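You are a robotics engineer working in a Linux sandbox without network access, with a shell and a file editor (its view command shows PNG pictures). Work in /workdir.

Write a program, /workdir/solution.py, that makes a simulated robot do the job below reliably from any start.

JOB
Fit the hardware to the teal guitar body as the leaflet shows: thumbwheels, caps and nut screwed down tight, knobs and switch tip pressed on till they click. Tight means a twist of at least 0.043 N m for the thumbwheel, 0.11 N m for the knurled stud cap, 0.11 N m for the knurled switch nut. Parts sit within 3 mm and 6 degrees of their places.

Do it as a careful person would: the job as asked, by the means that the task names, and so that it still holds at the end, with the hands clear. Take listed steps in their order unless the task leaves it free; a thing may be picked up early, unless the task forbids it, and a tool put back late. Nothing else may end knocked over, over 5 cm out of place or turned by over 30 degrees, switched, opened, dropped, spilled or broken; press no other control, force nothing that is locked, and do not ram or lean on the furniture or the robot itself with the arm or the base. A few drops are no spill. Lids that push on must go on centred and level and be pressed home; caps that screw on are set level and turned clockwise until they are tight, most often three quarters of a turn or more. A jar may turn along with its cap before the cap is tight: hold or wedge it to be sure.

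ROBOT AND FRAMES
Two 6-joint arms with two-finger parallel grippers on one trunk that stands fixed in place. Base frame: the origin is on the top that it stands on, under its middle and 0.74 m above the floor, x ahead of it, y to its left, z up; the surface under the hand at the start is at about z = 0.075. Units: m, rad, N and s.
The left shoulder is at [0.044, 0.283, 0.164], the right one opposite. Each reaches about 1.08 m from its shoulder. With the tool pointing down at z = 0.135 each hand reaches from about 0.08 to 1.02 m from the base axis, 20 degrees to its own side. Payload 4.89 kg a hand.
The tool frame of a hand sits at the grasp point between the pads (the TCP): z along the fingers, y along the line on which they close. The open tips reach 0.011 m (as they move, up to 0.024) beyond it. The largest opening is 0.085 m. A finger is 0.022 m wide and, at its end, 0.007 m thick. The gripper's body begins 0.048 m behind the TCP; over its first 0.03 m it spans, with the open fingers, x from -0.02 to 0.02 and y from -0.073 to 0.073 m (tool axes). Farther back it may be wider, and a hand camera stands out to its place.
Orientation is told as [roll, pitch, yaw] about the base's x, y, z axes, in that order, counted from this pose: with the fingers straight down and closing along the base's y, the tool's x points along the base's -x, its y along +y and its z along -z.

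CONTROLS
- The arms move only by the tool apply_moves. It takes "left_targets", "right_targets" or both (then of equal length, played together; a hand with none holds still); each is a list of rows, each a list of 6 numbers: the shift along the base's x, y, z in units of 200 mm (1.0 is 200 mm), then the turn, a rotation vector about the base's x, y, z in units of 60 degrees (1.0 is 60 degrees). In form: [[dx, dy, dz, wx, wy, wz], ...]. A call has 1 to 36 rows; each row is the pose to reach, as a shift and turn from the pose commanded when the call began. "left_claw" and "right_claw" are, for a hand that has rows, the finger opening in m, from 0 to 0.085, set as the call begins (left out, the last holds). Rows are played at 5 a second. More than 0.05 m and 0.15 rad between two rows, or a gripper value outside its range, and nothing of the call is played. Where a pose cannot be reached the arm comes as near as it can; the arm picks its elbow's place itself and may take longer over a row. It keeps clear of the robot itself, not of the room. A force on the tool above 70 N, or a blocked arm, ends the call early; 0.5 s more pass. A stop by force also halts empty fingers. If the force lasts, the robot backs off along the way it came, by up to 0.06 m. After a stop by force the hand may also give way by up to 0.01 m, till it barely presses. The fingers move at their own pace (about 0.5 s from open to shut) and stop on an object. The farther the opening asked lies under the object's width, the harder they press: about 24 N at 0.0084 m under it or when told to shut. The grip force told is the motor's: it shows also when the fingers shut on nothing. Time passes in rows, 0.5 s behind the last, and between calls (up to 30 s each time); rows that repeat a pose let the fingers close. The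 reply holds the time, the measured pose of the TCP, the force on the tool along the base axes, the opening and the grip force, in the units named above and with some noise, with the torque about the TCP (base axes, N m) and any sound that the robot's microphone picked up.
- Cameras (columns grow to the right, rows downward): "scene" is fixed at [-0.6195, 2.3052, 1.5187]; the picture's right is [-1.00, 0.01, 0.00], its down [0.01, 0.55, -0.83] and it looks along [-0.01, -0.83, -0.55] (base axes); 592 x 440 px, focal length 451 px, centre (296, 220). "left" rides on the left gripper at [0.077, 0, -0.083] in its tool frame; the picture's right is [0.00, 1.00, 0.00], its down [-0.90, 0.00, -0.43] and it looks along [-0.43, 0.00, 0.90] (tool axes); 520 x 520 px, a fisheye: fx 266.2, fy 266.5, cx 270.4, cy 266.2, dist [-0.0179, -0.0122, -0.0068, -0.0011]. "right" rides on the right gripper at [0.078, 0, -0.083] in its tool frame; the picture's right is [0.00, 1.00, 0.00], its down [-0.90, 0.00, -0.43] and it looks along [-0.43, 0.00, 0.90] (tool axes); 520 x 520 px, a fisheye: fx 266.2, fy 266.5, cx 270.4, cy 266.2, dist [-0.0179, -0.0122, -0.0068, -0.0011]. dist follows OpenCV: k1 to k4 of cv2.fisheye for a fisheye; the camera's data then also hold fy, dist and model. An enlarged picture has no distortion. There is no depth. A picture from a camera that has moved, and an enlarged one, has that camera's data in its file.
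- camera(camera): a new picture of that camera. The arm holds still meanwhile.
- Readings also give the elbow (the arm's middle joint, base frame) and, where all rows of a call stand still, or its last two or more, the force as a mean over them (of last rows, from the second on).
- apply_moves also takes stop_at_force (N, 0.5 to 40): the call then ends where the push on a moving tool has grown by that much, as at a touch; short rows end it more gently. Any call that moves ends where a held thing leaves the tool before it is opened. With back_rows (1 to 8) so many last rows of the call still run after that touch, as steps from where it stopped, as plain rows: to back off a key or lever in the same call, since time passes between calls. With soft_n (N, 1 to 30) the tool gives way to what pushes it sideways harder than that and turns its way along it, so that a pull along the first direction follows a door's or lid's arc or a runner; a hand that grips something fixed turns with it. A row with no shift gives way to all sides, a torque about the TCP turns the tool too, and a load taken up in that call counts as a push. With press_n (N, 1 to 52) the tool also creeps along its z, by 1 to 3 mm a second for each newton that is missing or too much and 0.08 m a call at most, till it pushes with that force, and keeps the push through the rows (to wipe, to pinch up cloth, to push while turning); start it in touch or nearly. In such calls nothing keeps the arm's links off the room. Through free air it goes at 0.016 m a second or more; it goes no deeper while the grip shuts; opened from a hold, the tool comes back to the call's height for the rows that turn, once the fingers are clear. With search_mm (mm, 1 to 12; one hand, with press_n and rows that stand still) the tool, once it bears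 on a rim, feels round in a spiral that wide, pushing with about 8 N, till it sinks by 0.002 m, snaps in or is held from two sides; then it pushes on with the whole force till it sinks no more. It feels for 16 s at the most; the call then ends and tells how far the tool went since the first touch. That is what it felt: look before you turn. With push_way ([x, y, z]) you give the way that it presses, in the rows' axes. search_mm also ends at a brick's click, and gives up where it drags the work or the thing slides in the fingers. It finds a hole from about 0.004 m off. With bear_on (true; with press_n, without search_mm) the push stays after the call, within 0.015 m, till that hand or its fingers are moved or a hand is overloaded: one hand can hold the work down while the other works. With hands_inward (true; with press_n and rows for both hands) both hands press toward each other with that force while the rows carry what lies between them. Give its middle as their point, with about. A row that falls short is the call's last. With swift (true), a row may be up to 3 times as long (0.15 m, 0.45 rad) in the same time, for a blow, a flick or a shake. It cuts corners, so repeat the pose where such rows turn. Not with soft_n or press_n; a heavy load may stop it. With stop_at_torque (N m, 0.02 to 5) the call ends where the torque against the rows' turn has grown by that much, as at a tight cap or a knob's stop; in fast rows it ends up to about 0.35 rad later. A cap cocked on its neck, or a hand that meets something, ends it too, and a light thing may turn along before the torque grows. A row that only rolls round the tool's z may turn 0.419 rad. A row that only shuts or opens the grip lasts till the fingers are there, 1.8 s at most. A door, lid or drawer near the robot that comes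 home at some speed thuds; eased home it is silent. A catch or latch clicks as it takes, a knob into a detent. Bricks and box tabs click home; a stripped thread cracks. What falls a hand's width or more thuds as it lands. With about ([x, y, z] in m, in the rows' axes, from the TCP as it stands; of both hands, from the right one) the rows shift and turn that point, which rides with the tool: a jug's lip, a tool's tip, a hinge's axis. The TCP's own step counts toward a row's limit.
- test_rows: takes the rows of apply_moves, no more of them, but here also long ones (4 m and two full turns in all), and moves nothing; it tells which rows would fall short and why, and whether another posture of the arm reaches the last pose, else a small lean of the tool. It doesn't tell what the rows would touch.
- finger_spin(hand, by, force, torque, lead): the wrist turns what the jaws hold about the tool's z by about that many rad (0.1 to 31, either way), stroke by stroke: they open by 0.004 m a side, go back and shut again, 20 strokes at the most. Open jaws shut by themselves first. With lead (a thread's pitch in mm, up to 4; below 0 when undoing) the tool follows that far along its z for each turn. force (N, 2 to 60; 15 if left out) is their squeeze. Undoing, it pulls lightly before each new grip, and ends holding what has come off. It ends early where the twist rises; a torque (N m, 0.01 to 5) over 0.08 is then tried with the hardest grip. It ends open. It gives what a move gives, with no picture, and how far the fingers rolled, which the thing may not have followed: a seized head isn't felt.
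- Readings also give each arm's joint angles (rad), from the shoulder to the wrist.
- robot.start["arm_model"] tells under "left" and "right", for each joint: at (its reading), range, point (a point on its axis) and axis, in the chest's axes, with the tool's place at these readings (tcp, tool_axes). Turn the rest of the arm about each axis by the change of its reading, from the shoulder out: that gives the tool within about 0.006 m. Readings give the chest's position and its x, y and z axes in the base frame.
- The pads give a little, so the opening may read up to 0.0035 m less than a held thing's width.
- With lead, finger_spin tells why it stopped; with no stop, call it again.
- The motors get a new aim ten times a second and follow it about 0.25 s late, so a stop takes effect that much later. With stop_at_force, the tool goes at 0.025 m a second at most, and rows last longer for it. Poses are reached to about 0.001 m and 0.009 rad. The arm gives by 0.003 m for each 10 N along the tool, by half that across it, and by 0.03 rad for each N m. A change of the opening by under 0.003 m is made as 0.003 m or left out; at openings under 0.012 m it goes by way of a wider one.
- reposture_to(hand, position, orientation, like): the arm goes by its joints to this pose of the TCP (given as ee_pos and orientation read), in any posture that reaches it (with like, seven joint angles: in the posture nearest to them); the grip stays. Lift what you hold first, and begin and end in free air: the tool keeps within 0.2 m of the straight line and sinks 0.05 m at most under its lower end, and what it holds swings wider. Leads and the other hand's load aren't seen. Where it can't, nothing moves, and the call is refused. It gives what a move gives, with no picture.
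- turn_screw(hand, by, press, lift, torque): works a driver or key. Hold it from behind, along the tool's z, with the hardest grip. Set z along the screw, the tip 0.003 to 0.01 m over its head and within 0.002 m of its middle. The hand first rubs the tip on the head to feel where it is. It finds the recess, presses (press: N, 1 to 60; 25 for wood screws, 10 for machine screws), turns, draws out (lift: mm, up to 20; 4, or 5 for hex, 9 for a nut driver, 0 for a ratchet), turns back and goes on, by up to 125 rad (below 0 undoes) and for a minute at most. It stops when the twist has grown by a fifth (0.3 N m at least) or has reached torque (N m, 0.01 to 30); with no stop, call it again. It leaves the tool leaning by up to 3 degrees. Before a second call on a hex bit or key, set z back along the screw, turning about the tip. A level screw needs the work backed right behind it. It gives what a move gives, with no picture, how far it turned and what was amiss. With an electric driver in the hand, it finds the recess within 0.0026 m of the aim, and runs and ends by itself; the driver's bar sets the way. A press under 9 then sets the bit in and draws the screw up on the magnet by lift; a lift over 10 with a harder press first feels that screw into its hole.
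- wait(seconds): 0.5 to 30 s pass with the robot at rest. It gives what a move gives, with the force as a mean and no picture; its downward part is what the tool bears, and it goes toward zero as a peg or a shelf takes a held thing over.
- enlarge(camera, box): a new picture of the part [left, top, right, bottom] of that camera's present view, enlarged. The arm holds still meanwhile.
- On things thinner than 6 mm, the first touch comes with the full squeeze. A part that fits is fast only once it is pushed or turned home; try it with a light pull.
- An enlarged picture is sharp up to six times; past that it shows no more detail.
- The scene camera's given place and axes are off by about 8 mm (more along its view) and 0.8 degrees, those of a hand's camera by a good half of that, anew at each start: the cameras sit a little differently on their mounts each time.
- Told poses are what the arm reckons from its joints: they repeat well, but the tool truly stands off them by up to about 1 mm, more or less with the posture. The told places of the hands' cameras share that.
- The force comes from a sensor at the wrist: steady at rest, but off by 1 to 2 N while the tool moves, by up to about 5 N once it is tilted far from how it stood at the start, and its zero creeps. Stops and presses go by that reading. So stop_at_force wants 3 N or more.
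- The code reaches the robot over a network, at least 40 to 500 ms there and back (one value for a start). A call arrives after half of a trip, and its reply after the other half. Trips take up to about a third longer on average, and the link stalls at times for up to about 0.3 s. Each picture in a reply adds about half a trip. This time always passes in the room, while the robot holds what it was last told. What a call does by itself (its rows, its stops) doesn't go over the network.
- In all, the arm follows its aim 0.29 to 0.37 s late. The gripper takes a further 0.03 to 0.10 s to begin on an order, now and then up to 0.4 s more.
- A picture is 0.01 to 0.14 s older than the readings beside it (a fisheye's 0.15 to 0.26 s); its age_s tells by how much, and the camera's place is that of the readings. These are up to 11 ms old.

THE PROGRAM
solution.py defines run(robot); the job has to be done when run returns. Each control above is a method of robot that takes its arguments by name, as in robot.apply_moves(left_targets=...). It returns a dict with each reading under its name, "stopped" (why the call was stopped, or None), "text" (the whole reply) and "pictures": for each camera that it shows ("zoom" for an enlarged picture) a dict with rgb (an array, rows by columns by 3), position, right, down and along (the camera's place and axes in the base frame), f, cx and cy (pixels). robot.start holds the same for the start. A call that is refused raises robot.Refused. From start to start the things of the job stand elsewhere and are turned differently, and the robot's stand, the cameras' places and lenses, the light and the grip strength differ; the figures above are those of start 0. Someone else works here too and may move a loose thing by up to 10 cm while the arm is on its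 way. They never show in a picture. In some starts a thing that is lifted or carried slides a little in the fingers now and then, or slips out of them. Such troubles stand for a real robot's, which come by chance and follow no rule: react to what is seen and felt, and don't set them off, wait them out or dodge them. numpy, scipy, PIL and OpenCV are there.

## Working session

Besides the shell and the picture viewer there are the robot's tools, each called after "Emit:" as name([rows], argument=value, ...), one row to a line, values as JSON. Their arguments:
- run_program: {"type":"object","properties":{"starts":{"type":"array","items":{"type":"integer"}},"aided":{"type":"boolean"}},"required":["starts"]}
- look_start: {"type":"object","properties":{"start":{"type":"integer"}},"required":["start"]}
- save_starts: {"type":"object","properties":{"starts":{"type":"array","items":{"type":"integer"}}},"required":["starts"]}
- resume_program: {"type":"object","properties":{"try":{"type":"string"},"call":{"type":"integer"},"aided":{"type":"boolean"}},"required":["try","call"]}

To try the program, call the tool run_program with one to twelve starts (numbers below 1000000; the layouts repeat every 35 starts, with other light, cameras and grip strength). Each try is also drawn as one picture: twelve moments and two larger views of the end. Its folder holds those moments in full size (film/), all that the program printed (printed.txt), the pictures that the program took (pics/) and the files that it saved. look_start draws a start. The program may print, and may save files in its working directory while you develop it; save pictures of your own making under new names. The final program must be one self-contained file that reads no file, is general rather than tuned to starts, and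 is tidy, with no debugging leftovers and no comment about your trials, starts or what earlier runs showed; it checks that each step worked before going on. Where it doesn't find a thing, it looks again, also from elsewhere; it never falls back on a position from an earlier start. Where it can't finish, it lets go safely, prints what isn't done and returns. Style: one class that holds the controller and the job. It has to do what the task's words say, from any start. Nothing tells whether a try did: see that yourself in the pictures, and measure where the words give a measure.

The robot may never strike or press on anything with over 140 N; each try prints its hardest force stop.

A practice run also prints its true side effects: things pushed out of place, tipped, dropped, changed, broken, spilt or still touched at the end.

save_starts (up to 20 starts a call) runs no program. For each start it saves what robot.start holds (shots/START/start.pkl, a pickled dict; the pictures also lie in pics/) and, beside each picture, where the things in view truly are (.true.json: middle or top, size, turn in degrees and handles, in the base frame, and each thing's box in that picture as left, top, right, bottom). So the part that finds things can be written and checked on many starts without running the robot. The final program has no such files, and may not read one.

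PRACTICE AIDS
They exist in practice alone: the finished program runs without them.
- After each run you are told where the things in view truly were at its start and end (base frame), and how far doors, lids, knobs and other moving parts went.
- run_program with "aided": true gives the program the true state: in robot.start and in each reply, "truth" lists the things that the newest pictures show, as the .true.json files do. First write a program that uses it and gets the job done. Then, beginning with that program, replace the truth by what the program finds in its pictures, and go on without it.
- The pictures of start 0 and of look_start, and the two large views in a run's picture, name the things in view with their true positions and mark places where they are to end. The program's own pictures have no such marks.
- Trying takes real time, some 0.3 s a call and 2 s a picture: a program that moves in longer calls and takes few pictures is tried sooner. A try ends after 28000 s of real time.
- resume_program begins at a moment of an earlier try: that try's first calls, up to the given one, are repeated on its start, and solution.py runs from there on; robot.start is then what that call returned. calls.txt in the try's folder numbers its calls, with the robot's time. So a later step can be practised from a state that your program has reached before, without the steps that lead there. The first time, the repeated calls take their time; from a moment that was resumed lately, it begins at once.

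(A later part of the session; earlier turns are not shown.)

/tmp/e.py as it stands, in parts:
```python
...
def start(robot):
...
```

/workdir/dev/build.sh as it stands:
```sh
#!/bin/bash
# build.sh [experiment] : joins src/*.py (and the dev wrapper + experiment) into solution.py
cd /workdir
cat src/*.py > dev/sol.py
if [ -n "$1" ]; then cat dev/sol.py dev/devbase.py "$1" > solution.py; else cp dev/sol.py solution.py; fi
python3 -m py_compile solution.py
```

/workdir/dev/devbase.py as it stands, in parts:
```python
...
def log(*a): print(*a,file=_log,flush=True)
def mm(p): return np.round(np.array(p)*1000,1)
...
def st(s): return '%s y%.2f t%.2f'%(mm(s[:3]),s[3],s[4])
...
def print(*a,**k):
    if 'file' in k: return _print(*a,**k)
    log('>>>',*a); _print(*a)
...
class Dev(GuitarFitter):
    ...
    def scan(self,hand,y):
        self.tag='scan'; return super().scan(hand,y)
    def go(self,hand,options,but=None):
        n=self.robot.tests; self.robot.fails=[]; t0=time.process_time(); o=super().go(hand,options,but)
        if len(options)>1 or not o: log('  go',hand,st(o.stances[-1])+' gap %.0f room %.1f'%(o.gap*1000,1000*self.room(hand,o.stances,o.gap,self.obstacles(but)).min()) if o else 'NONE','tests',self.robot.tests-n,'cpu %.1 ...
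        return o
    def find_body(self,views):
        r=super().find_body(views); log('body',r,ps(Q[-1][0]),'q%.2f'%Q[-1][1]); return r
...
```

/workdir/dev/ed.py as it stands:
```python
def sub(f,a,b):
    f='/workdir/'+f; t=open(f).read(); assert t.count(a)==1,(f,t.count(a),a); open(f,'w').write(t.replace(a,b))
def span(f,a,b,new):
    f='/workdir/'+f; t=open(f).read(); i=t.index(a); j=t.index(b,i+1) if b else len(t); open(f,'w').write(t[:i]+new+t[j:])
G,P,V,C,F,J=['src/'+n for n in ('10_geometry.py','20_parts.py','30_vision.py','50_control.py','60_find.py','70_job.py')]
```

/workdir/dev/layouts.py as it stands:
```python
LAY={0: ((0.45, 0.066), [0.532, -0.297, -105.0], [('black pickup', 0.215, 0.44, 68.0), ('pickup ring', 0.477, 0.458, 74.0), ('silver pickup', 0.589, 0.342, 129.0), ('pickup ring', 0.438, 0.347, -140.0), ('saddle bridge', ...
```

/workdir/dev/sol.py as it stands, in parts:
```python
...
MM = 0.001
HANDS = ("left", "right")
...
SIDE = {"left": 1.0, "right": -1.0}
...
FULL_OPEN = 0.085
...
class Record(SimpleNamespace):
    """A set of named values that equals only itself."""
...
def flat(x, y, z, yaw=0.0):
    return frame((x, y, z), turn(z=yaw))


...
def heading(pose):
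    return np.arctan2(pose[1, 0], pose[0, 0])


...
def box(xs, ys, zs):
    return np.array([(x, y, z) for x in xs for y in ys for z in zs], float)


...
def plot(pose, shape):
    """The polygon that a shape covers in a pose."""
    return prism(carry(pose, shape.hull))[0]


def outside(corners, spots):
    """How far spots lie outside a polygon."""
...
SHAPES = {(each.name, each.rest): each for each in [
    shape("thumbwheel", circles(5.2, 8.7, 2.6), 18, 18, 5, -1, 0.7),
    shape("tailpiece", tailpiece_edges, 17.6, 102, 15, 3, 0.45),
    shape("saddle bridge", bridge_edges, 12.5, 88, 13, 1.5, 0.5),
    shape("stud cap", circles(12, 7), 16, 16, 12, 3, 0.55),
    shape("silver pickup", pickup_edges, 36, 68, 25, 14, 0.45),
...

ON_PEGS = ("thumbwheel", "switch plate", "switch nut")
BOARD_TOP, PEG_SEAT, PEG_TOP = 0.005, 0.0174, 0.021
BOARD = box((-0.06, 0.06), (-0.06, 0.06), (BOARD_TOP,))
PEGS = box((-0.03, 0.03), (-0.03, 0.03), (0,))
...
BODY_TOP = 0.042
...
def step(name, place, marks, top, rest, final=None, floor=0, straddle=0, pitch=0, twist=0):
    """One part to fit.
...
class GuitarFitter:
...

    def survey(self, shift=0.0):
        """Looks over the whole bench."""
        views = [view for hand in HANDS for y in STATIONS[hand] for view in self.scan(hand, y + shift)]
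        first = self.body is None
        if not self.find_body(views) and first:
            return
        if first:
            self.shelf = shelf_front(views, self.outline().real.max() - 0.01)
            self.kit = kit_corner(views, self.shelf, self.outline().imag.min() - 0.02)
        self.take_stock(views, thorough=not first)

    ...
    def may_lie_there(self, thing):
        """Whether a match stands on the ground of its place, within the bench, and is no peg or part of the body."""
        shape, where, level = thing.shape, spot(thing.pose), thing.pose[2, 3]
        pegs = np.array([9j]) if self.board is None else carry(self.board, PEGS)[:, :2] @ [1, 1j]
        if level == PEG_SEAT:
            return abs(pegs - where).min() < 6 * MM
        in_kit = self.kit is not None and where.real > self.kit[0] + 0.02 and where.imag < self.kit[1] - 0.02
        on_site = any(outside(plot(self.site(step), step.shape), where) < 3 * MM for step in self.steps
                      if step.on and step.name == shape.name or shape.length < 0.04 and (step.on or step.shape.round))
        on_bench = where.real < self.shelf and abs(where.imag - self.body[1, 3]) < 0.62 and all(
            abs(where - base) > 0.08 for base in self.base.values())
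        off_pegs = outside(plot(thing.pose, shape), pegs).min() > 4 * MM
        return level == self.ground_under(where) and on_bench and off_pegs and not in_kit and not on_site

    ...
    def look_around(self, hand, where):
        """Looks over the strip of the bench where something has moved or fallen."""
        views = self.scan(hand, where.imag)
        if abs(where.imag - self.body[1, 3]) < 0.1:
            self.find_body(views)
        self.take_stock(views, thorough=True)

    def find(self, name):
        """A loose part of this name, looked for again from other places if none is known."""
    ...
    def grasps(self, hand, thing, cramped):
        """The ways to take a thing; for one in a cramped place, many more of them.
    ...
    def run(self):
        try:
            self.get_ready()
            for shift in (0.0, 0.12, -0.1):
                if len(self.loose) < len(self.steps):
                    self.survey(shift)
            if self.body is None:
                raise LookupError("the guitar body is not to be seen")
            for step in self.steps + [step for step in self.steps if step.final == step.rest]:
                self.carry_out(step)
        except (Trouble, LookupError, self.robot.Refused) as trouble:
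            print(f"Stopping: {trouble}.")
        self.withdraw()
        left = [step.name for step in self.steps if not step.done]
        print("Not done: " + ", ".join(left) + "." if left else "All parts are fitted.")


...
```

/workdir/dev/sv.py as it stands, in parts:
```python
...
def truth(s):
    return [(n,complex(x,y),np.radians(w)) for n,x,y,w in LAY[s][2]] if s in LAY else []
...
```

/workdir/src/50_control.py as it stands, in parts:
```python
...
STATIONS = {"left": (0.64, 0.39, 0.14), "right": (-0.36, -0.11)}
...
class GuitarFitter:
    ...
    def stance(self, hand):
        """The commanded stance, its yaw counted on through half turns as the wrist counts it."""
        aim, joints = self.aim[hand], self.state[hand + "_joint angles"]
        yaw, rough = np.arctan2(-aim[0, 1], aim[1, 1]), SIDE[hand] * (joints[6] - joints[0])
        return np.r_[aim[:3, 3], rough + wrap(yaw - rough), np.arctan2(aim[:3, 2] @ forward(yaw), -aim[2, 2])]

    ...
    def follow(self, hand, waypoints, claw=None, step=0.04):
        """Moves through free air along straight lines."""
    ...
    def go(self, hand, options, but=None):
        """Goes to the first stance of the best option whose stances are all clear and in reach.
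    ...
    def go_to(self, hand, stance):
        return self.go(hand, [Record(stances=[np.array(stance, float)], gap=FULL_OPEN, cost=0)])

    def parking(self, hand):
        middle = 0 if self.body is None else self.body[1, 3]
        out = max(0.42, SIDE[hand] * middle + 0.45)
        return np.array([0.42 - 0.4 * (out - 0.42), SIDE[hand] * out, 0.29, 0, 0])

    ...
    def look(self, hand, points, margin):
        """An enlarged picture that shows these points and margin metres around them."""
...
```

View /workdir/runs/021_start5/film.png

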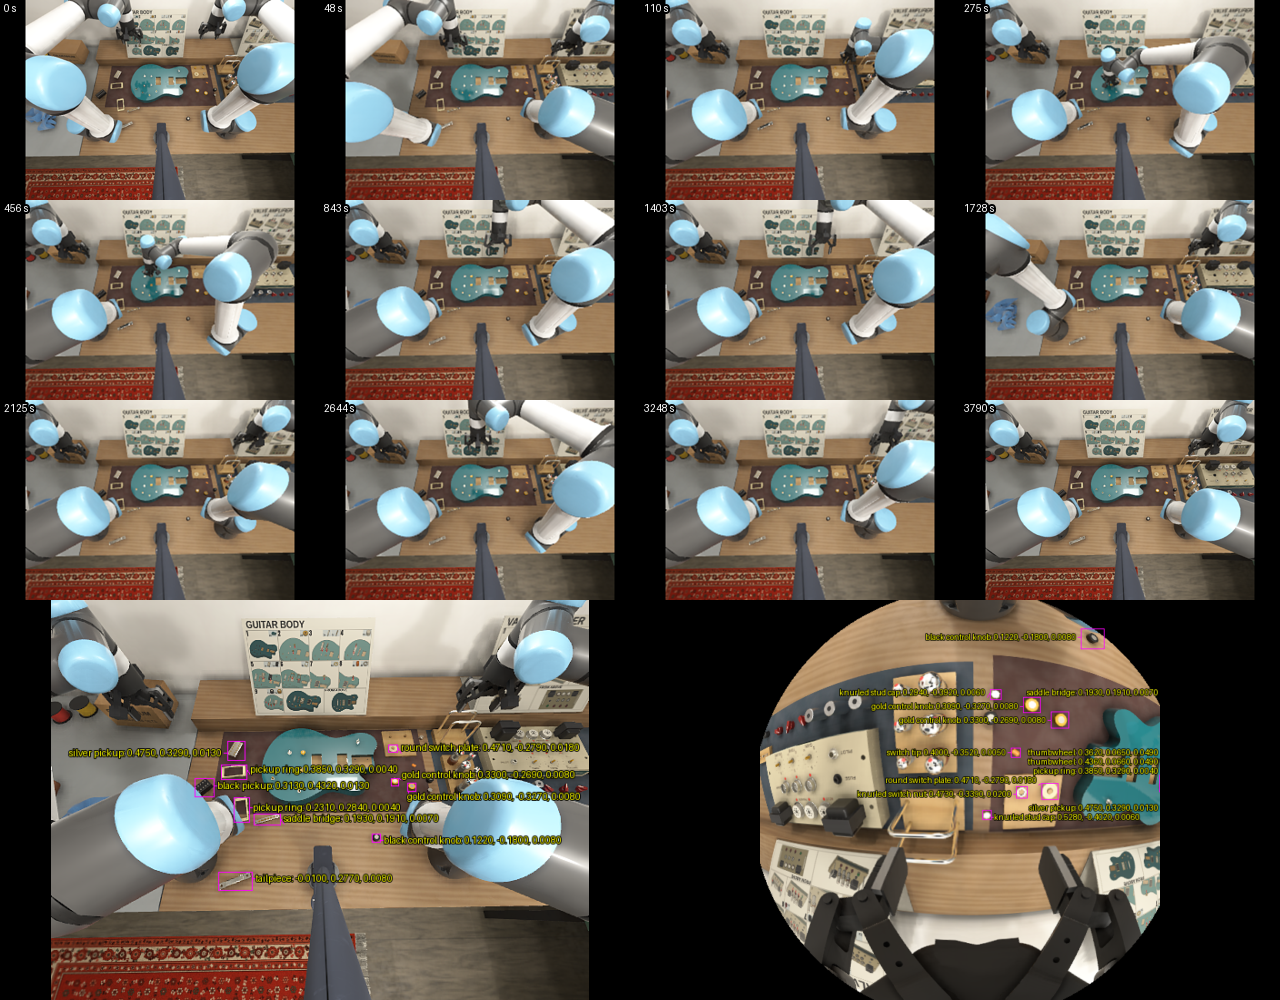

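```bash
cd /workdir && cat dev/e_mix.py; cat dev/sv.py; cat dev/e_a.py; grep -h -B3 "did not get round" runs/0[12]*/log.txt | grep -v "^    [a-z]" | cut -c1-150 | head -20; for r in runs/0[12]*; do grep -H "Trying" $r/printed.txt | sort | uniq -c; done | cut -c1-150
```

```text
def dry(robot):
    g=Dev(robot)
    for hand in reversed(HANDS):
        back=g.stance(hand); back[0]=min(back[0],.42); g.follow(hand,[back,g.parking(hand)],FULL_OPEN)
    g.body=flat(.45,.066,BODY_TOP,-np.pi/2); g.shelf=.626; g.kit=np.array([.286,-.379])
    rng=np.random.default_rng(1); real=g.follow; t0=time.time()
    g.follow=lambda hand,w,claw=None,**k: None if len(w) or claw is None or claw==option_gap[0] else real(hand,w,claw)
    option_gap=[None]
    for k in range(110):
        if g.robot.calls>6000: break
        name=rng.choice(['tailpiece','saddle bridge','pickup ring','silver pickup','gold knob','stud cap','switch tip'],p=[.25,.15,.2,.15,.1,.05,.1])
        s=SHAPES[name,'lying' if name=='switch tip' else 'upright']; hand='left' if s.length>.05 else 'right'
        while True:
            w=g.base[hand]+rng.uniform(.1,.17)*np.exp(1j*rng.uniform(-1.5,1.0)*SIDE[hand]); t=Record(shape=s,pose=flat(w.real,w.imag,0,rng.uniform(-np.pi,np.pi)),score=1)
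            d=outside(prism(carry(t.pose,s.hull))[0],g.base[hand])
            if .095<d<.125: break
        g.loose=[t]; g.working=None; n=g.robot.tests
        log('L',name,mm([w.real,w.imag]),'r%.0f d%.0f head %.0f'%(abs(w-g.base[hand])*1000,d*1000,np.degrees(heading(t.pose))))
        for cramped in (False,True):
            opts=g.grasps(hand,t,cramped); real(hand,[],opts[0].gap)
            o=g.go(hand,opts,but=t)
            if o: break
        log('R',name,mm([w.real,w.imag]),'d%.0f head %.0f'%(d*1000,np.degrees(heading(t.pose))),'tests',g.robot.tests-n,'NONE' if not o else 'cr%d shift %.0f span %.0f tumb %d %s'%(cramped,o.shift*1000,o.span*1000,o.tumbling,st(o.stances[-1])))
_run=run
def run(robot):
    if abs(robot.start['left_ee_pos'][1]-0.1435)<.001 and abs(robot.start['left_ee_pos'][0]-0.5424)<.001: dry(robot)
    else: _run(robot)
from vw import *
from t1 import mk
from layouts import LAY
def surveys():
    for r in sorted(glob.glob('/workdir/runs/012_*')+glob.glob('/workdir/runs/014_*')+glob.glob('/workdir/runs/017_*')+glob.glob('/workdir/runs/0[2-9]*')+glob.glob('/workdir/runs/01[89]*')):
        s=int(r.split('start')[1])
        if not os.path.exists(r+'/v001.pkl'): continue
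        V=[]
        for n in range(1,40):
            if not os.path.exists(f'{r}/v{n:03d}.pkl'): break
            v=lv(r,n)
            if '012_' in r:
                if n>6: V.append(v)
            elif v.tag=='scan': V.append(v)
            elif V and v.tag!='cal': break
        if V: yield r.split('/')[-1],s%35,V
def truth(s):
    return [(n,complex(x,y),np.radians(w)) for n,x,y,w in LAY[s][2]] if s in LAY else []
def patch(v,w,z,half=.025,size=130,text=''):
    c=project(v,np.array([w.real,w.imag,z])); k=v.f/carry(inverse(v.pose),np.array([w.real,w.imag,z]))[2]*half
    M=np.array([[2*k/size,0,c[0]-k],[0,2*k/size,c[1]-k]])
    im=cv2.warpAffine(v.image[:,:,::-1].astype(np.uint8),M,(size,size),flags=cv2.WARP_INVERSE_MAP|cv2.INTER_CUBIC)[::-1,::-1].copy()
    cv2.putText(im,text,(2,12),0,.4,(0,255,255),1,cv2.LINE_AA); return im

Dev.skip=(0,1,4,5,10,11)
_co=Dev.carry_out
def _carry_out(self,step):
    k=self.steps.index(step)
    if k==12: step.marks=[lever_edges]
    if k in (2,3):
        if step.done: return
        log('== STEP',k,step.name,'call',self.robot.calls)
        for self.setbacks in range(4):
            try:
                if not self.load: self.fetch(step)
                self.put_down(); step.done=True; return
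            except Trouble as t: print('again',t)
    else: _co(self,step)
Dev.carry_out=_carry_out
    {'stop_at_force': 5} goal [ 495.1 -297.8   27.3] c526 t1086 [ 495.4 -297.1   29.6] [-0.009, 1.047, 1.562] F [0.2, -2.2, 1.8] Tz -0.07 gap 21.6 g0 
stock v113 shelf 0.6262670815944735 kit [ 0.29 -0.38] board [ 533.7 -296.3]
>>> Trying again: the fingers did not get round the switch tip.
--
     shut goal [ 339.3 -210.5   22.3] c531 t1050 [ 339.3 -211.1   22.3] [-0.003, 1.059, -0.258] F [1.1, -1.9, -2.6] Tz -0.1 gap 0.0 g25 | 
stock v113 shelf 0.6262427332558049 kit [ 0.29 -0.38] board [ 538.  -261.8]
>>> Trying again: the fingers did not get round the switch tip.
--
     shut goal [448.6 465.6  38.8] c99 t183 [448.3 465.6  38.6] [0.0, 0.0, -0.314] F [0.2, -0.4, -0.2] Tz 0.01 gap 0.0 g26 | 
stock v25 shelf 0.6270893957682094 kit [ 0.29 -0.38] board [ 503.8 -303.1]
>>> Trying again: the fingers did not get round the black pickup.
--
    {'stop_at_force': 5} goal [ 472.8 -263.2   27.3] c426 t1051 [ 472.7 -263.4   40.6] [-0.002, 1.049, 1.253] F [-4.5, 1.3, -0.3] Tz 0.55 gap 22.3 g0 
stock v97 shelf 0.6270893957682094 kit [ 0.29 -0.38] board [ 503.6 -303.2]
>>> Trying again: the fingers did not get round the switch tip.
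--
    {'stop_at_force': 5} goal [ 472.7 -263.    27.3] c466 t1151 [ 472.5 -262.7   40.8] [-0.005, 1.047, 1.252] F [-4.1, 1.6, -1.6] Tz 0.49 gap 22.3 g0 
stock v106 shelf 0.6270893957682094 kit [ 0.29 -0.38] board [ 503.9 -302.9]
>>> Trying again: the fingers did not get round the switch tip.
--
      1 runs/014_start0/printed.txt:Trying again: the site of the stud cap is not where it was.
      8 runs/014_start0/printed.txt:Trying again: the stud cap does not go onto its site.
      1 runs/014_start0/printed.txt:Trying again: the stud cap does not screw down.
      1 runs/014_start0/printed.txt:Trying again: the stud cap has to be taken anew.
      1 runs/014_start0/printed.txt:Trying again: the stud cap is not on its site.
     12 runs/014_start1/printed.txt:Trying again: there is no way to take the saddle bridge.
     12 runs/014_start14/printed.txt:Trying again: there is no way to take the stud cap.
     12 runs/014_start7/printed.txt:Trying again: there is no way to take the tailpiece.
      1 runs/017_start0/printed.txt:Trying again: the black knob is not where it was seen.
      1 runs/017_start0/printed.txt:Trying again: the fingers did not get round the switch tip.
      1 runs/017_start0/printed.txt:Trying again: the pickup ring is not where it was seen.
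      2 runs/017_start0/printed.txt:Trying again: the switch nut is not on its site.
      3 runs/017_start0/printed.txt:Trying again: the switch tip is not where it was seen.
      4 runs/017_start16/printed.txt:Trying again: the switch tip does not go onto its site.
      4 runs/017_start16/printed.txt:Trying again: there is no way to take the black knob.
      1 runs/017_start2/printed.txt:Trying again: the fingers did not get round the switch tip.
      2 runs/017_start2/printed.txt:Trying again: the switch nut is not on its site.
      2 runs/017_start2/printed.txt:Trying again: the switch tip does not go onto its site.
      1 runs/017_start2/printed.txt:Trying again: the switch tip slipped out of the fingers.
      1 runs/017_start3/printed.txt:Trying again: the fingers did not get round the black pickup.
      2 runs/017_start3/printed.txt:Trying again: the fingers did not get round the switch tip.
      2 runs/017_start3/printed.txt:Trying again: the switch nut is not on its site.
      2 runs/017_start3/printed.txt:Trying again: the switch tip is not where it was seen.
      1 runs/018_start1/printed.txt:Trying again: the black pickup has to be taken anew.
      1 runs/018_start1/printed.txt:Trying again: the pickup ring slipped out of the fingers.
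      1 runs/018_start1/printed.txt:Trying again: the right arm did not get where it was sent.
      1 runs/018_start1/printed.txt:Trying again: the saddle bridge has to be taken anew.
      1 runs/018_start1/printed.txt:Trying again: the site of the switch tip is not where it was.
      1 runs/018_start1/printed.txt:Trying again: the switch tip does not go onto its site.
      2 runs/018_start1/printed.txt:Trying again: the switch tip does not sit on its site.
      1 runs/018_start14/printed.txt:Trying again: the right arm did not get where it was sent.
      2 runs/018_start14/printed.txt:Trying again: the switch tip does not sit on its site.
      1 runs/018_start14/printed.txt:Trying again: the tailpiece has to be taken anew.
      1 runs/018_start4/printed.txt:Trying again: the right arm did not get where it was sent.
      2 runs/018_start4/printed.txt:Trying again: the switch tip does not sit on its site.
     12 runs/018_start7/printed.txt:Trying again: there is no way to take the tailpiece.
     12 runs/019_start15/printed.txt:Trying again: there is no room to put the saddle bridge down.
      1 runs/019_start5/printed.txt:Trying again: the black pickup has to be taken anew.
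      1 runs/019_start5/printed.txt:Trying again: the pickup ring has to be taken anew.
      2 runs/019_start5/printed.txt:Trying again: the pickup ring slipped out of the fingers.
      1 runs/019_start5/printed.txt:Trying again: the silver pickup has to be taken anew.
      1 runs/019_start5/printed.txt:Trying again: the switch tip does not click home.
      8 runs/019_start5/printed.txt:Trying again: the switch tip does not sit on its site.
      1 runs/019_start7/printed.txt:Trying again: the left arm did not get where it was sent.
     11 runs/019_start7/printed.txt:Trying again: the tailpiece is not where it was seen.
     12 runs/020_start15/printed.txt:Trying again: there is no way to the black knob.
      1 runs/021_start15/printed.txt:Trying again: the fingers did not get round the gold knob.
      1 runs/021_start15/printed.txt:Trying again: the switch plate does not sit on its site.
      1 runs/021_start15/printed.txt:Trying again: there is no way to take the saddle bridge.
      2 runs/021_start16/printed.txt:Trying again: the switch plate does not sit on its site.
      1 runs/021_start16/printed.txt:Trying again: the switch plate is not where it was seen.
      1 runs/021_start5/printed.txt:Trying again: the fingers did not get round the tailpiece.
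     11 runs/021_start5/printed.txt:Trying again: the tailpiece is not where it was seen.
      1 runs/021_start7/printed.txt:Trying again: the fingers did not get round the tailpiece.
```

```bash
cd /workdir/dev && python3 - <<'E'
from sv import *
for s in range(20):
    T=truth(s)
    o=[]
    for u in T:
        w=u[1]
        if w.real<0.24 or min(abs(w-(0.06+0.42j)),abs(w-(0.06-0.42j)))<0.25: o.append('%s(%.0f,%.0f)'%(''.join(x[0] for x in u[0].split()),w.real*1000,w.imag*1000))
    print(s,len(T),' '.join(o))
E
```

```text
0 16 bp(215,440) sb(235,267) t(151,82) sc(237,41) st(158,-152) gk(231,-99)
1 16 pr(161,76) sb(243,358) sc(190,-98) gk(137,-212) gk(187,-44)
2 16 pr(219,248) sb(226,86) t(306,436) st(172,-115) gk(260,-409)
3 16 pr(211,307) sb(200,467) st(219,-169)
4 16 pr(280,395) t(181,334) sc(173,-30) st(233,-218) gk(278,-333) gk(135,-182)
5 16 pr(231,284) sb(193,191) t(81,237) sc(294,-392) bk(122,-180)
6 16 sp(257,404) sb(199,178) t(145,50) sc(284,-337) gk(210,-102) bk(146,-168)
7 16 t(169,390) sc(196,-17)
8 17 sc(255,-415) gk(246,-307) gk(187,-131) bk(277,-358) t(102,284)
9 17 pr(229,321) bk(166,-132) bk(263,-349) t(120,131) sc(162,-255) gk(113,-215) gk(172,-311)
10 16 pr(172,57) sb(160,330) sc(213,-60) sc(239,-302) st(194,-256) gk(162,-135) gk(100,-114)
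11 16 sb(207,409) t(272,530) sc(117,86) sc(141,-268) bk(116,-123)
12 16 bp(228,274) pr(269,459) sc(192,-52) st(209,106) gk(146,-128) bk(190,-258)
13 16 pr(129,80) pr(306,401) t(213,367) gk(177,-338) gk(228,-312) bk(141,-136) bk(171,-262)
14 16 sb(218,330) t(298,459) sc(171,-97) gk(170,-198) bk(221,-364)
15 15 pr(269,387) sb(132,270) t(184,516) sc(236,-253) st(171,-50) bk(184,-227)
16 16 bp(237,655) pr(183,491) sb(202,357) sc(170,51)
17 16 pr(217,173) sb(271,320) t(208,472) sc(151,-82) gk(200,-337)
18 14 t(217,306)
19 16 pr(205,408) sb(189,286) t(226,128) sc(239,-218) gk(176,-61)
```

```bash
cd /workdir && cat > dev/e_dry.py <<'E'

def dry(robot,part):
    g=Dev(robot)
    for hand in reversed(HANDS):
        back=g.stance(hand); back[0]=min(back[0],.42); g.follow(hand,[back,g.parking(hand)],FULL_OPEN)
    g.body=flat(.45,.066,BODY_TOP,-np.pi/2); g.shelf=.626; g.kit=np.array([.286,-.379])
    rng=np.random.default_rng(part); real=g.follow; t0=time.time()
    g.follow=lambda hand,w,claw=None,**k: None
    for hand in HANDS: real(hand,[],.03)
    for k in range(36):
        if g.robot.calls>2500: break
        name=rng.choice(['tailpiece','saddle bridge','pickup ring','gold knob','stud cap','switch tip'],p=[.3,.2,.15,.2,.1,.05])
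        s=SHAPES[name,'lying' if name=='switch tip' else 'upright']; side=1 if s.length>.05 else -1
        while True:
            w=complex(rng.uniform(-.02,.1),side*rng.uniform(0,.36)); t=Record(shape=s,pose=flat(w.real,w.imag,0,rng.uniform(-np.pi,np.pi)),score=1)
            P=plot(t.pose,s)
            if min(outside(P,b) for b in g.base.values())>.085 and outside(P,0)>.05: break
        g.loose=[t]; n=g.robot.tests
        first,second=sorted(HANDS,key=lambda h:abs(w-g.base[h]))
        for hand,cramped in ((first,False),(first,True),(second,False),(second,True)):
            g.working=None
            o=g.go(hand,g.grasps(hand,t,cramped),but=t)
            if o: break
        log('R',name,mm([w.real,w.imag]),'head %.0f'%(np.degrees(heading(t.pose))),'tests',g.robot.tests-n,'NONE' if not o else '%s cr%d shift %.0f span %.0f tumb %d %s'%(hand,cramped,o.shift*1000,o.span*1000,o.tumbling,st(o.stances[-1])))
def run(robot):
    dry(robot,int(abs(robot.start['left_ee_pos'][1])*1e4))
E
dev/build.sh dev/e_dry.py
```

```text
(no output)
```

Emit:
run_program(starts=[5,15])

```text
start 5: the program ran to its end; ended at 55 s after 90 calls; force stops 0; side effects: none; picture: runs/022_start5/film.png
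truly, at the start (base frame, m): black pickup middle [0.313, 0.432, 0.013], turned -134.0 degrees; pickup ring middle [0.231, 0.284, 0.004], turned 101.0 degrees; silver pickup middle [0.475, 0.329, 0.013], turned 70.0 degrees; pickup ring middle [0.385, 0.329, 0.004], turned 6.0 degrees; saddle bridge middle [0.193, 0.191, 0.007], turned 17.0 degrees; tailpiece middle [0.081, 0.237, 0.008], turned 25.0 degrees; round switch plate middle [0.471, -0.279, 0.018], turned -88.0 degrees; thumbwheel middle [0.531, -0.277, 0.02], turned -88.0 degrees; knurled stud cap middle [0.528, -0.402, 0.006], turned 179.0 degrees; thumbwheel middle [0.533, -0.337, 0.02], turned -88.0 degrees; knurled stud cap middle [0.294, -0.392, 0.006], turned 23.0 degrees; knurled switch nut middle [0.473, -0.339, 0.02], turned -88.0 degrees; switch tip middle [0.4, -0.352, 0.005], turned 57.0 degrees; gold control knob middle [0.33, -0.269, 0.008], turned -118.0 degrees; gold control knob middle [0.309, -0.327, 0.008], turned -106.0 degrees; black control knob middle [0.122, -0.18, 0.008], turned -115.0 degrees
truly, at the end (base frame, m): black pickup middle [0.313, 0.432, 0.013], turned -134.0 degrees; pickup ring middle [0.231, 0.284, 0.004], turned 101.0 degrees; silver pickup middle [0.475, 0.329, 0.013], turned 70.0 degrees; pickup ring middle [0.385, 0.329, 0.004], turned 6.0 degrees; saddle bridge middle [0.193, 0.191, 0.007], turned 17.0 degrees; tailpiece middle [0.081, 0.237, 0.008], turned 25.0 degrees; round switch plate middle [0.471, -0.279, 0.018], turned -88.0 degrees; thumbwheel middle [0.531, -0.277, 0.02], turned -88.0 degrees; knurled stud cap middle [0.528, -0.402, 0.006], turned 179.0 degrees; thumbwheel middle [0.533, -0.337, 0.02], turned -88.0 degrees; knurled stud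 cap middle [0.294, -0.392, 0.006], turned 23.0 degrees; knurled switch nut middle [0.473, -0.339, 0.02], turned -88.0 degrees; switch tip middle [0.4, -0.352, 0.005], turned 57.0 degrees; gold control knob middle [0.33, -0.269, 0.008], turned -118.0 degrees; gold control knob middle [0.309, -0.327, 0.008], turned -106.0 degrees; black control knob middle [0.122, -0.18, 0.008], turned -115.0 degrees

start 15: the program ran to its end; ended at 276 s after 447 calls; force stops 0; side effects: none; picture: runs/022_start15/film.png
truly, at the start (base frame, m): black pickup middle [0.475, 0.439, 0.013], turned 89.0 degrees; pickup ring middle [0.269, 0.387, 0.004], turned 91.0 degrees; silver pickup middle [0.474, 0.546, 0.013], turned 91.0 degrees; pickup ring middle [0.361, 0.49, 0.004], turned 28.0 degrees; saddle bridge middle [0.132, 0.27, 0.007], turned -79.0 degrees; tailpiece middle [0.184, 0.516, 0.008], turned 170.0 degrees; round switch plate middle [0.414, -0.184, 0.018], turned -104.0 degrees; thumbwheel middle [0.472, -0.199, 0.02], turned -104.0 degrees; thumbwheel middle [0.457, -0.257, 0.02], turned -104.0 degrees; knurled stud cap middle [0.236, -0.253, 0.006], turned -127.0 degrees; knurled switch nut middle [0.399, -0.243, 0.02], turned -104.0 degrees; switch tip middle [0.171, -0.05, 0.005], turned 97.0 degrees; gold control knob middle [0.307, -0.265, 0.008], turned -51.0 degrees; gold control knob middle [0.316, -0.17, 0.008], turned 12.0 degrees; black control knob middle [0.184, -0.227, 0.008], turned -31.0 degrees; guitar body leaflet middle [0.623, 0.151, 0.208], turned -90.0 degrees
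truly, at the end (base frame, m): black pickup middle [0.475, 0.439, 0.013], turned 89.0 degrees; pickup ring middle [0.269, 0.387, 0.004], turned 91.0 degrees; silver pickup middle [0.474, 0.546, 0.013], turned 91.0 degrees; pickup ring middle [0.361, 0.49, 0.004], turned 28.0 degrees; saddle bridge middle [0.132, 0.27, 0.007], turned -79.0 degrees; tailpiece middle [0.184, 0.516, 0.008], turned 170.0 degrees; round switch plate middle [0.414, -0.184, 0.018], turned -104.0 degrees; thumbwheel middle [0.472, -0.199, 0.02], turned -104.0 degrees; knurled stud cap middle [0.092, -0.293, 0.006], turned -96.0 degrees; thumbwheel middle [0.457, -0.257, 0.02], turned -104.0 degrees; knurled stud cap middle [0.236, -0.253, 0.006], turned -127.0 degrees; knurled switch nut middle [0.399, -0.243, 0.02], turned -104.0 degrees; switch tip middle [0.171, -0.05, 0.005], turned 97.0 degrees; gold control knob middle [0.307, -0.265, 0.008], turned -51.0 degrees; gold control knob middle [0.316, -0.17, 0.008], turned 12.0 degrees; black control knob middle [0.184, -0.227, 0.008], turned -31.0 degrees
```

```bash
cd /workdir && grep -h "^R" runs/022_*/log.txt | sed 's/  */ /g' | sort | cut -c1-130
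```

```text
R gold knob [ 14.5 -99. ] head -166 tests 1 right cr0 shift 0 span 25 tumb 0 [ 14.5 -99. 27.7] y1.18 t0.00
R gold knob [ 24.6 -316.6] head 9 tests 211 NONE
R gold knob [ 28.9 -207.8] head -86 tests 2 right cr0 shift 0 span 25 tumb 0 [ 29.5 -205. 29.1] y1.33 t0.15
R gold knob [ 37.4 -202.2] head -43 tests 1 right cr0 shift 0 span 25 tumb 0 [ 37.8 -199.3 29.1] y1.45 t0.15
R gold knob [ 45.5 -164.9] head -34 tests 1 right cr0 shift 0 span 25 tumb 0 [ 45.5 -164.9 27.7] y0.98 t0.00
R gold knob [ 48.8 -276.9] head 129 tests 1 right cr0 shift 0 span 25 tumb 0 [ 48.5 -271.8 30.2] y1.63 t0.45
R gold knob [ 49.9 -181.2] head 175 tests 1 right cr0 shift 0 span 25 tumb 0 [ 51. -178.6 29.1] y1.16 t0.15
R gold knob [ 50.9 -118.1] head 179 tests 1 right cr0 shift 0 span 25 tumb 0 [ 50.9 -118.1 27.7] y1.24 t0.00
R gold knob [ 58.3 -106.2] head 37 tests 1 right cr0 shift 0 span 25 tumb 0 [ 58.3 -106.2 27.7] y1.27 t0.00
R gold knob [ 6.6 -121.9] head -119 tests 1 right cr0 shift 0 span 25 tumb 0 [ 6.6 -121.9 27.7] y1.38 t0.00
R gold knob [ 64.1 -279.2] head -53 tests 3 right cr0 shift 0 span 25 tumb 0 [ 64. -274. 30.2] y1.58 t0.45
R gold knob [ 69.2 -111.7] head -88 tests 1 right cr0 shift 0 span 25 tumb 0 [ 69.2 -111.7 27.7] y0.99 t0.00
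R gold knob [ 72.7 -20.1] head 159 tests 1 right cr0 shift 0 span 25 tumb 0 [ 75.4 -21.2 29.1] y2.78 t-0.15
R gold knob [ 82.4 -34.2] head -54 tests 1 right cr0 shift 0 span 25 tumb 0 [ 84.7 -35.8 29.1] y2.52 t-0.15
R gold knob [ 83.7 -150.2] head -44 tests 1 right cr0 shift 0 span 25 tumb 0 [ 83.7 -150.2 27.7] y1.11 t0.00
R gold knob [ 85.9 -213.5] head 41 tests 1 right cr0 shift 0 span 25 tumb 0 [ 89.9 -210. 29.9] y0.71 t0.30
R gold knob [ 91.8 -137. ] head -96 tests 1 right cr0 shift 0 span 25 tumb 0 [ 91.8 -137. 27.7] y0.85 t0.00
R gold knob [-13.6 -93.6] head 150 tests 1 right cr0 shift 0 span 25 tumb 0 [-14.2 -96.4 29.1] y1.36 t-0.15
R gold knob [65.4 -5.5] head 61 tests 1 right cr0 shift 0 span 25 tumb 0 [70.5 -6.5 29.9] y2.94 t-0.30
R pickup ring [ -3.4 107.8] head 35 tests 1 left cr0 shift 0 span 46 tumb 0 [ -3.4 107.8 22. ] y-0.96 t0.00
R pickup ring [ 41.3 174.6] head -98 tests 1 left cr0 shift 0 span 46 tumb 0 [ 44.2 174.2 23.4] y-0.13 t0.15
R pickup ring [ 44.3 296.1] head 74 tests 20 left cr0 shift -18 span 46 tumb 0 [ 73.1 287.8 18.5] y-0.28 t1.20
R pickup ring [ 5.6 161.1] head -41 tests 2 left cr0 shift 0 span 46 tumb 0 [ 3.7 158.9 23.4] y-2.29 t0.15
R pickup ring [ 57.7 233.2] head -21 tests 1 left cr0 shift 0 span 46 tumb 0 [ 57.2 231.9 24.3] y-1.94 t0.30
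R pickup ring [ 91.3 267.1] head -65 tests 2 left cr0 shift 0 span 46 tumb 0 [ 83.1 263.3 22.5] y-2.70 t0.90
R pickup ring [-17.5 150.1] head -20 tests 2 left cr0 shift 0 span 46 tumb 0 [-18.6 147.4 23.4] y-1.93 t0.15
R pickup ring [91.4 73.6] head -14 tests 1 left cr0 shift 0 span 46 tumb 0 [91.4 73.6 22. ] y-1.82 t0.00
R saddle bridge [ -3.6 287.7] head 34 tests 7 left cr0 shift 0 span 12 tumb 0 [ 2.5 278.8 25.2] y-0.97 t0.90
R saddle bridge [ -6.2 191.9] head 105 tests 2 left cr0 shift 0 span 12 tumb 0 [-11.1 190.6 27.9] y-2.88 t0.30
R saddle bridge [ 12.8 111.9] head -2 tests 1 left cr0 shift 0 span 12 tumb 0 [ 12.8 111.9 25.7] y-1.61 t0.00
R saddle bridge [ 20.5 149.3] head -69 tests 1 left cr0 shift 0 span 12 tumb 0 [ 20.5 149.3 25.7] y0.36 t0.00
R saddle bridge [ 44.2 126.3] head -94 tests 1 left cr0 shift 0 span 12 tumb 0 [ 44.2 126.3 25.7] y-0.08 t0.00
R saddle bridge [ 6.5 275.6] head -97 tests 2 left cr0 shift 0 span 12 tumb 0 [ -4.2 276.9 25.2] y-3.26 t0.90
R saddle bridge [ 68.3 222. ] head 121 tests 1 left cr0 shift 0 span 12 tumb 0 [ 63.8 219.4 28.1] y-2.60 t0.45
R saddle bridge [ 77.6 197.3] head 88 tests 1 left cr0 shift 0 span 12 tumb 0 [ 82.8 197.1 28.1] y-0.03 t0.45
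R saddle bridge [ 81.8 181.4] head 107 tests 1 left cr0 shift 0 span 12 tumb 0 [ 76.9 179.9 27.9] y-2.84 t0.30
R saddle bridge [ 95.3 283. ] head -140 tests 1 left cr0 shift 0 span 12 tumb 0 [ 99.6 277.8 27.7] y-0.88 t0.60
R saddle bridge [-17.4 286.2] head -108 tests 1 left cr0 shift 0 span 12 tumb 0 [-27.7 289.5 25.2] y-3.45 t0.90
R saddle bridge [58.7 84.8] head -77 tests 1 left cr0 shift 0 span 12 tumb 0 [58.7 84.8 25.7] y-2.91 t0.00
R saddle bridge [70.6 23.1] head -4 tests 1 left cr0 shift 34 span 12 tumb 0 [73.2 60.1 27.1] y-1.64 t-0.15
R saddle bridge [73. 57.3] head -118 tests 1 left cr0 shift 0 span 12 tumb 0 [79. 54.1 27.7] y-0.50 t0.60
R saddle bridge [81.9 84.4] head 88 tests 1 left cr0 shift 0 span 12 tumb 0 [81.9 84.4 25.7] y-0.04 t0.00
R saddle bridge [96.6 26.5] head 109 tests 1 left cr0 shift 0 span 12 tumb 0 [96.6 26.5 25.7] y-2.81 t0.00
R stud cap [ -8.1 -327.4] head -34 tests 6 right cr0 shift 0 span 16 tumb 0 [ -15.5 -322.5 28.2] y2.56 t0.75
R stud cap [ -8.6 -149.3] head -85 tests 1 right cr0 shift 0 span 16 tumb 0 [ -8.6 -149.3 27.2] y1.35 t0.00
R stud cap [ 37.2 -104.3] head -44 tests 1 right cr0 shift 0 span 16 tumb 0 [ 37.2 -104.3 27.2] y1.11 t0.00
R stud cap [ 4.6 -260.4] head -31 tests 7 right cr0 shift 0 span 16 tumb 0 [ 7.8 -255. 29.2] y1.03 t0.60
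R stud cap [ 46. -151.5] head 17 tests 1 right cr0 shift 0 span 16 tumb 0 [ 46. -151.5 27.2] y1.24 t0.00
R stud cap [ 5.2 -221. ] head 125 tests 1 right cr0 shift 0 span 16 tumb 0 [ 6.2 -218. 29.4] y1.23 t0.30
R stud cap [ 73.1 -246. ] head 179 tests 2 right cr0 shift 0 span 16 tumb 0 [ 75.6 -242.6 29.6] y0.93 t0.45
R stud cap [ 96.8 -311.1] head 82 tests 5 right cr0 shift 0 span 16 tumb 0 [ 98. -302.4 28.2] y1.44 t0.75
R switch tip [ 49. -51.9] head 107 tests 7 right cr1 shift 4 span 15 tumb 0 [ 51. -58.5 27.1] y1.86 t-0.30
R switch tip [ 52.8 -104.2] head 75 tests 1 right cr0 shift 0 span 10 tumb 0 [ 52.8 -104.2 24.9] y-0.25 t0.00
R switch tip [ 83.3 -45.4] head 172 tests 1 right cr1 shift 0 span 15 tumb 0 [ 86.4 -45.9 26.3] y3.00 t-0.15
R switch tip [ 93.1 -92.9] head 73 tests 1 right cr0 shift 0 span 10 tumb 0 [ 93.1 -92.9 24.9] y2.84 t0.00
R tailpiece [ -9.3 299.1] head 163 tests 34 left cr0 shift 18 span 18 tumb 0 [-16.5 275.3 29.2] y1.28 t-0.60
R tailpiece [ 12.2 250.7] head -94 tests 1 left cr0 shift 0 span 18 tumb 0 [ 3.3 251.3 28.2] y-3.21 t0.75
R tailpiece [ 23.3 236.4] head -51 tests 2 left cr0 shift 0 span 18 tumb 0 [ 19.1 233. 29.6] y-2.47 t0.45
R tailpiece [ 23.5 214.1] head -33 tests 1 left cr0 shift 0 span 18 tumb 0 [ 20.5 209.6 29.4] y-2.15 t0.30
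R tailpiece [ 26.2 302. ] head 75 tests 102 NONE
R tailpiece [ 33.2 275.2] head -138 tests 4 left cr0 shift 0 span 18 tumb 0 [ 40.4 267.2 26.7] y-0.84 t0.90
R tailpiece [ 40.4 267.5] head 84 tests 6 left cr0 shift 0 span 18 tumb 0 [ 28.5 268.9 24.6] y-3.25 t1.05
R tailpiece [ 56. 143.8] head -128 tests 1 left cr0 shift 0 span 18 tumb 0 [ 56. 143.8 27.2] y-0.66 t0.00
R tailpiece [ 56.4 212.7] head 174 tests 1 left cr0 shift 0 span 18 tumb 0 [ 55.9 207.4 29.4] y-1.67 t0.30
R tailpiece [ 61.8 292.1] head -78 tests 8 left cr0 shift -18 span 18 tumb 0 [ 32.5 285.6 24.6] y-2.92 t1.05
R tailpiece [ 71.9 278.2] head -49 tests 1 left cr0 shift 0 span 18 tumb 0 [ 66.6 273.7 29.2] y-2.43 t0.60
R tailpiece [ 85.6 318.7] head 125 tests 39 NONE
R tailpiece [-10.8 126.2] head -147 tests 1 left cr0 shift 0 span 18 tumb 0 [-10.8 126.2 27.2] y-0.99 t0.00
R tailpiece [-14.3 101.1] head 79 tests 1 left cr0 shift 0 span 18 tumb 0 [-19.6 102.1 29.6] y-3.34 t0.45
R tailpiece [-15.2 248.4] head 44 tests 5 left cr0 shift 0 span 18 tumb 0 [ -9.1 242. 28.2] y-0.80 t0.75
R tailpiece [11.1 90.4] head -70 tests 1 left cr0 shift 0 span 18 tumb 0 [16.2 92.3 29.6] y0.35 t0.45
R tailpiece [87.7 87.6] head 60 tests 1 left cr0 shift 0 span 18 tumb 0 [90.3 86.1 28.6] y-0.53 t0.15
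```

```bash
cd /workdir/dev && python3 - <<'E'
from ed import *
sub(F,'''    def survey(self, shift=0.0):
        """Looks over the whole bench."""
        views = [view for hand in HANDS for y in STATIONS[hand] for view in self.scan(hand, y + shift)]
        first = self.body is None
''','''    def peer(self, hand, shift=0.0):
        """A view of the bench between the mast and an arm's base."""
        side, out = SIDE[hand], abs(shift)
        if not self.go_to(hand, [0.12 + out / 2, side * (0.12 + out / 3), 0.2, side * (3 * out - 1), 0.6 + out]):
            return []
        return [self.look(hand, box((-0.04, 0.1), (side * 0.05, side * 0.33), (0,)), 5 * MM)]

    def survey(self, shift=0.0):
        """Looks over the bench; from the second time on, over its nearest part as well."""
        first, views = self.body is None, []
        for hand in HANDS:
            views += [view for y in STATIONS[hand] for view in self.scan(hand, y + shift)]
            views += [] if first else self.peer(hand, shift)
''')
sub(F,'''        views = self.scan(hand, where.imag)
        if abs(where.imag - self.body[1, 3]) < 0.1:
            self.find_body(views)
''','''        views = self.scan(hand, where.imag)
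        if where.real < 0.2:
            views += self.peer("left" if where.imag > 0 else "right")
        if abs(where.imag - self.body[1, 3]) < 0.1:
            self.find_body(views)
''')
sub(F,'''        on_bench = where.real < self.shelf and abs(where.imag - self.body[1, 3]) < 0.62 and all(
            abs(where - base) > 0.08 for base in self.base.values())
''','''        on_bench = -0.06 < where.real < self.shelf and abs(where.imag - self.body[1, 3]) < 0.7 and all(
            abs(where - base) > 0.07 for base in self.base.values())
''')
sub(J,'''            for step in self.steps + [step for step in self.steps if step.final == step.rest]:''','''            for step in self.steps + [step for step in self.steps if step.name in UNFASTENED]:''')
sub(P,'''ON_PEGS = ("thumbwheel", "switch plate", "switch nut")
''','''ON_PEGS = ("thumbwheel", "switch plate", "switch nut")
UNFASTENED = ("saddle bridge", "silver pickup", "black pickup", "pickup ring")
''')
sub('dev/devbase.py','''    def go(self,hand''','''    def peer(self,hand,*a):
        self.tag='peer'; r=super().peer(hand,*a); log('  peer',hand,a,'v%d'%Dev.count if r else 'NONE'); return r
    def go(self,hand''')
E
python3 - <<'E'
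from sv import *
o=[]
for s in range(20):
    b=LAY[s]; 
    if s==0: print(b[:2])
E
cat > mkres.py <<'E'
import sys,base64,glob,pickle
run,k=sys.argv[1:3]; extra=sys.argv[3] if len(sys.argv)>3 else ''
f=glob.glob('/workdir/runs/'+run)[0]+'/snap_%s.pkl'%k; b=open(f,'rb').read(); print('call',pickle.loads(b)['calls'])
open('/workdir/dev/e_res.py','w').write('\nDev.saved=%r\n%s\n'%(base64.b64encode(b).decode(),extra))
E
python3 mkres.py 021_start5 02 "Dev.skip=(0,1)+tuple(range(3,17))
_w=Dev.withdraw
def _wd(self):
    for h in HANDS:
        for sh in (0,.12): self.peer(h,sh)
    _w(self)
Dev.withdraw=_wd"; ./build.sh dev/e_res.py; sed -n '215,220p' ../runs/021_start5/calls.txt | cut -c1-150
```

```text
((0.45, 0.066), [0.532, -0.297, -105.0])
call 217
215 745.3 s apply_moves
216 751.9 s apply_moves
217 753.8 s apply_moves
218 754.0 s test_rows
219 758.5 s apply_moves
220 760.4 s apply_moves
```

```bash
cd /workdir/dev && python3 - <<'E'
from ed import *
sub(F,"self.body[1, 3]) < 0.7 and all(","self.body[1, 3]) < 0.62 and all(")
E
./build.sh dev/e_res.py
```

```text
(no output)
```

Emit:
resume_program(try="021_start5", call=217)

```text
start 5: the program ran to its end; ended at 1215 s after 261 calls; force stops 0; side effects: none; picture: runs/023_start5/film.png
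truly, at the start (base frame, m): black pickup middle [0.313, 0.432, 0.013], turned -134.0 degrees; pickup ring middle [0.231, 0.284, 0.004], turned 101.0 degrees; silver pickup middle [0.475, 0.329, 0.013], turned 70.0 degrees; pickup ring middle [0.385, 0.329, 0.004], turned 6.0 degrees; saddle bridge middle [0.193, 0.191, 0.007], turned 17.0 degrees; tailpiece middle [0.081, 0.237, 0.008], turned 25.0 degrees; round switch plate middle [0.471, -0.279, 0.018], turned -88.0 degrees; thumbwheel middle [0.531, -0.277, 0.02], turned -88.0 degrees; knurled stud cap middle [0.528, -0.402, 0.006], turned 179.0 degrees; thumbwheel middle [0.533, -0.337, 0.02], turned -88.0 degrees; knurled stud cap middle [0.294, -0.392, 0.006], turned 23.0 degrees; knurled switch nut middle [0.473, -0.339, 0.02], turned -88.0 degrees; switch tip middle [0.4, -0.352, 0.005], turned 57.0 degrees; gold control knob middle [0.33, -0.269, 0.008], turned -118.0 degrees; gold control knob middle [0.309, -0.327, 0.008], turned -106.0 degrees; black control knob middle [0.122, -0.18, 0.008], turned -115.0 degrees
truly, at the end (base frame, m): black pickup middle [0.313, 0.432, 0.013], turned -134.0 degrees; pickup ring middle [0.231, 0.284, 0.004], turned 101.0 degrees; silver pickup middle [0.475, 0.329, 0.013], turned 70.0 degrees; pickup ring middle [0.385, 0.329, 0.004], turned 6.0 degrees; saddle bridge middle [0.193, 0.191, 0.007], turned 17.0 degrees; tailpiece middle [0.399, 0.115, 0.052], turned 90.0 degrees; round switch plate middle [0.471, -0.279, 0.018], turned -88.0 degrees; thumbwheel middle [0.436, 0.066, 0.049], turned -44.0 degrees; knurled stud cap middle [0.528, -0.402, 0.006], turned 179.0 degrees; thumbwheel middle [0.362, 0.065, 0.049], turned -40.0 degrees; knurled stud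 cap middle [0.294, -0.392, 0.006], turned 23.0 degrees; knurled switch nut middle [0.473, -0.339, 0.02], turned -88.0 degrees; switch tip middle [0.4, -0.352, 0.005], turned 57.0 degrees; gold control knob middle [0.33, -0.269, 0.008], turned -118.0 degrees; gold control knob middle [0.309, -0.327, 0.008], turned -106.0 degrees; black control knob middle [0.122, -0.18, 0.008], turned -115.0 degrees
Trying again: the fingers did not get round the tailpiece.
Not done: saddle bridge, stud cap, stud cap, silver pickup, black pickup, pickup ring, pickup ring, switch plate, switch nut, switch tip, gold knob, gold knob, black knob, black knob.
```

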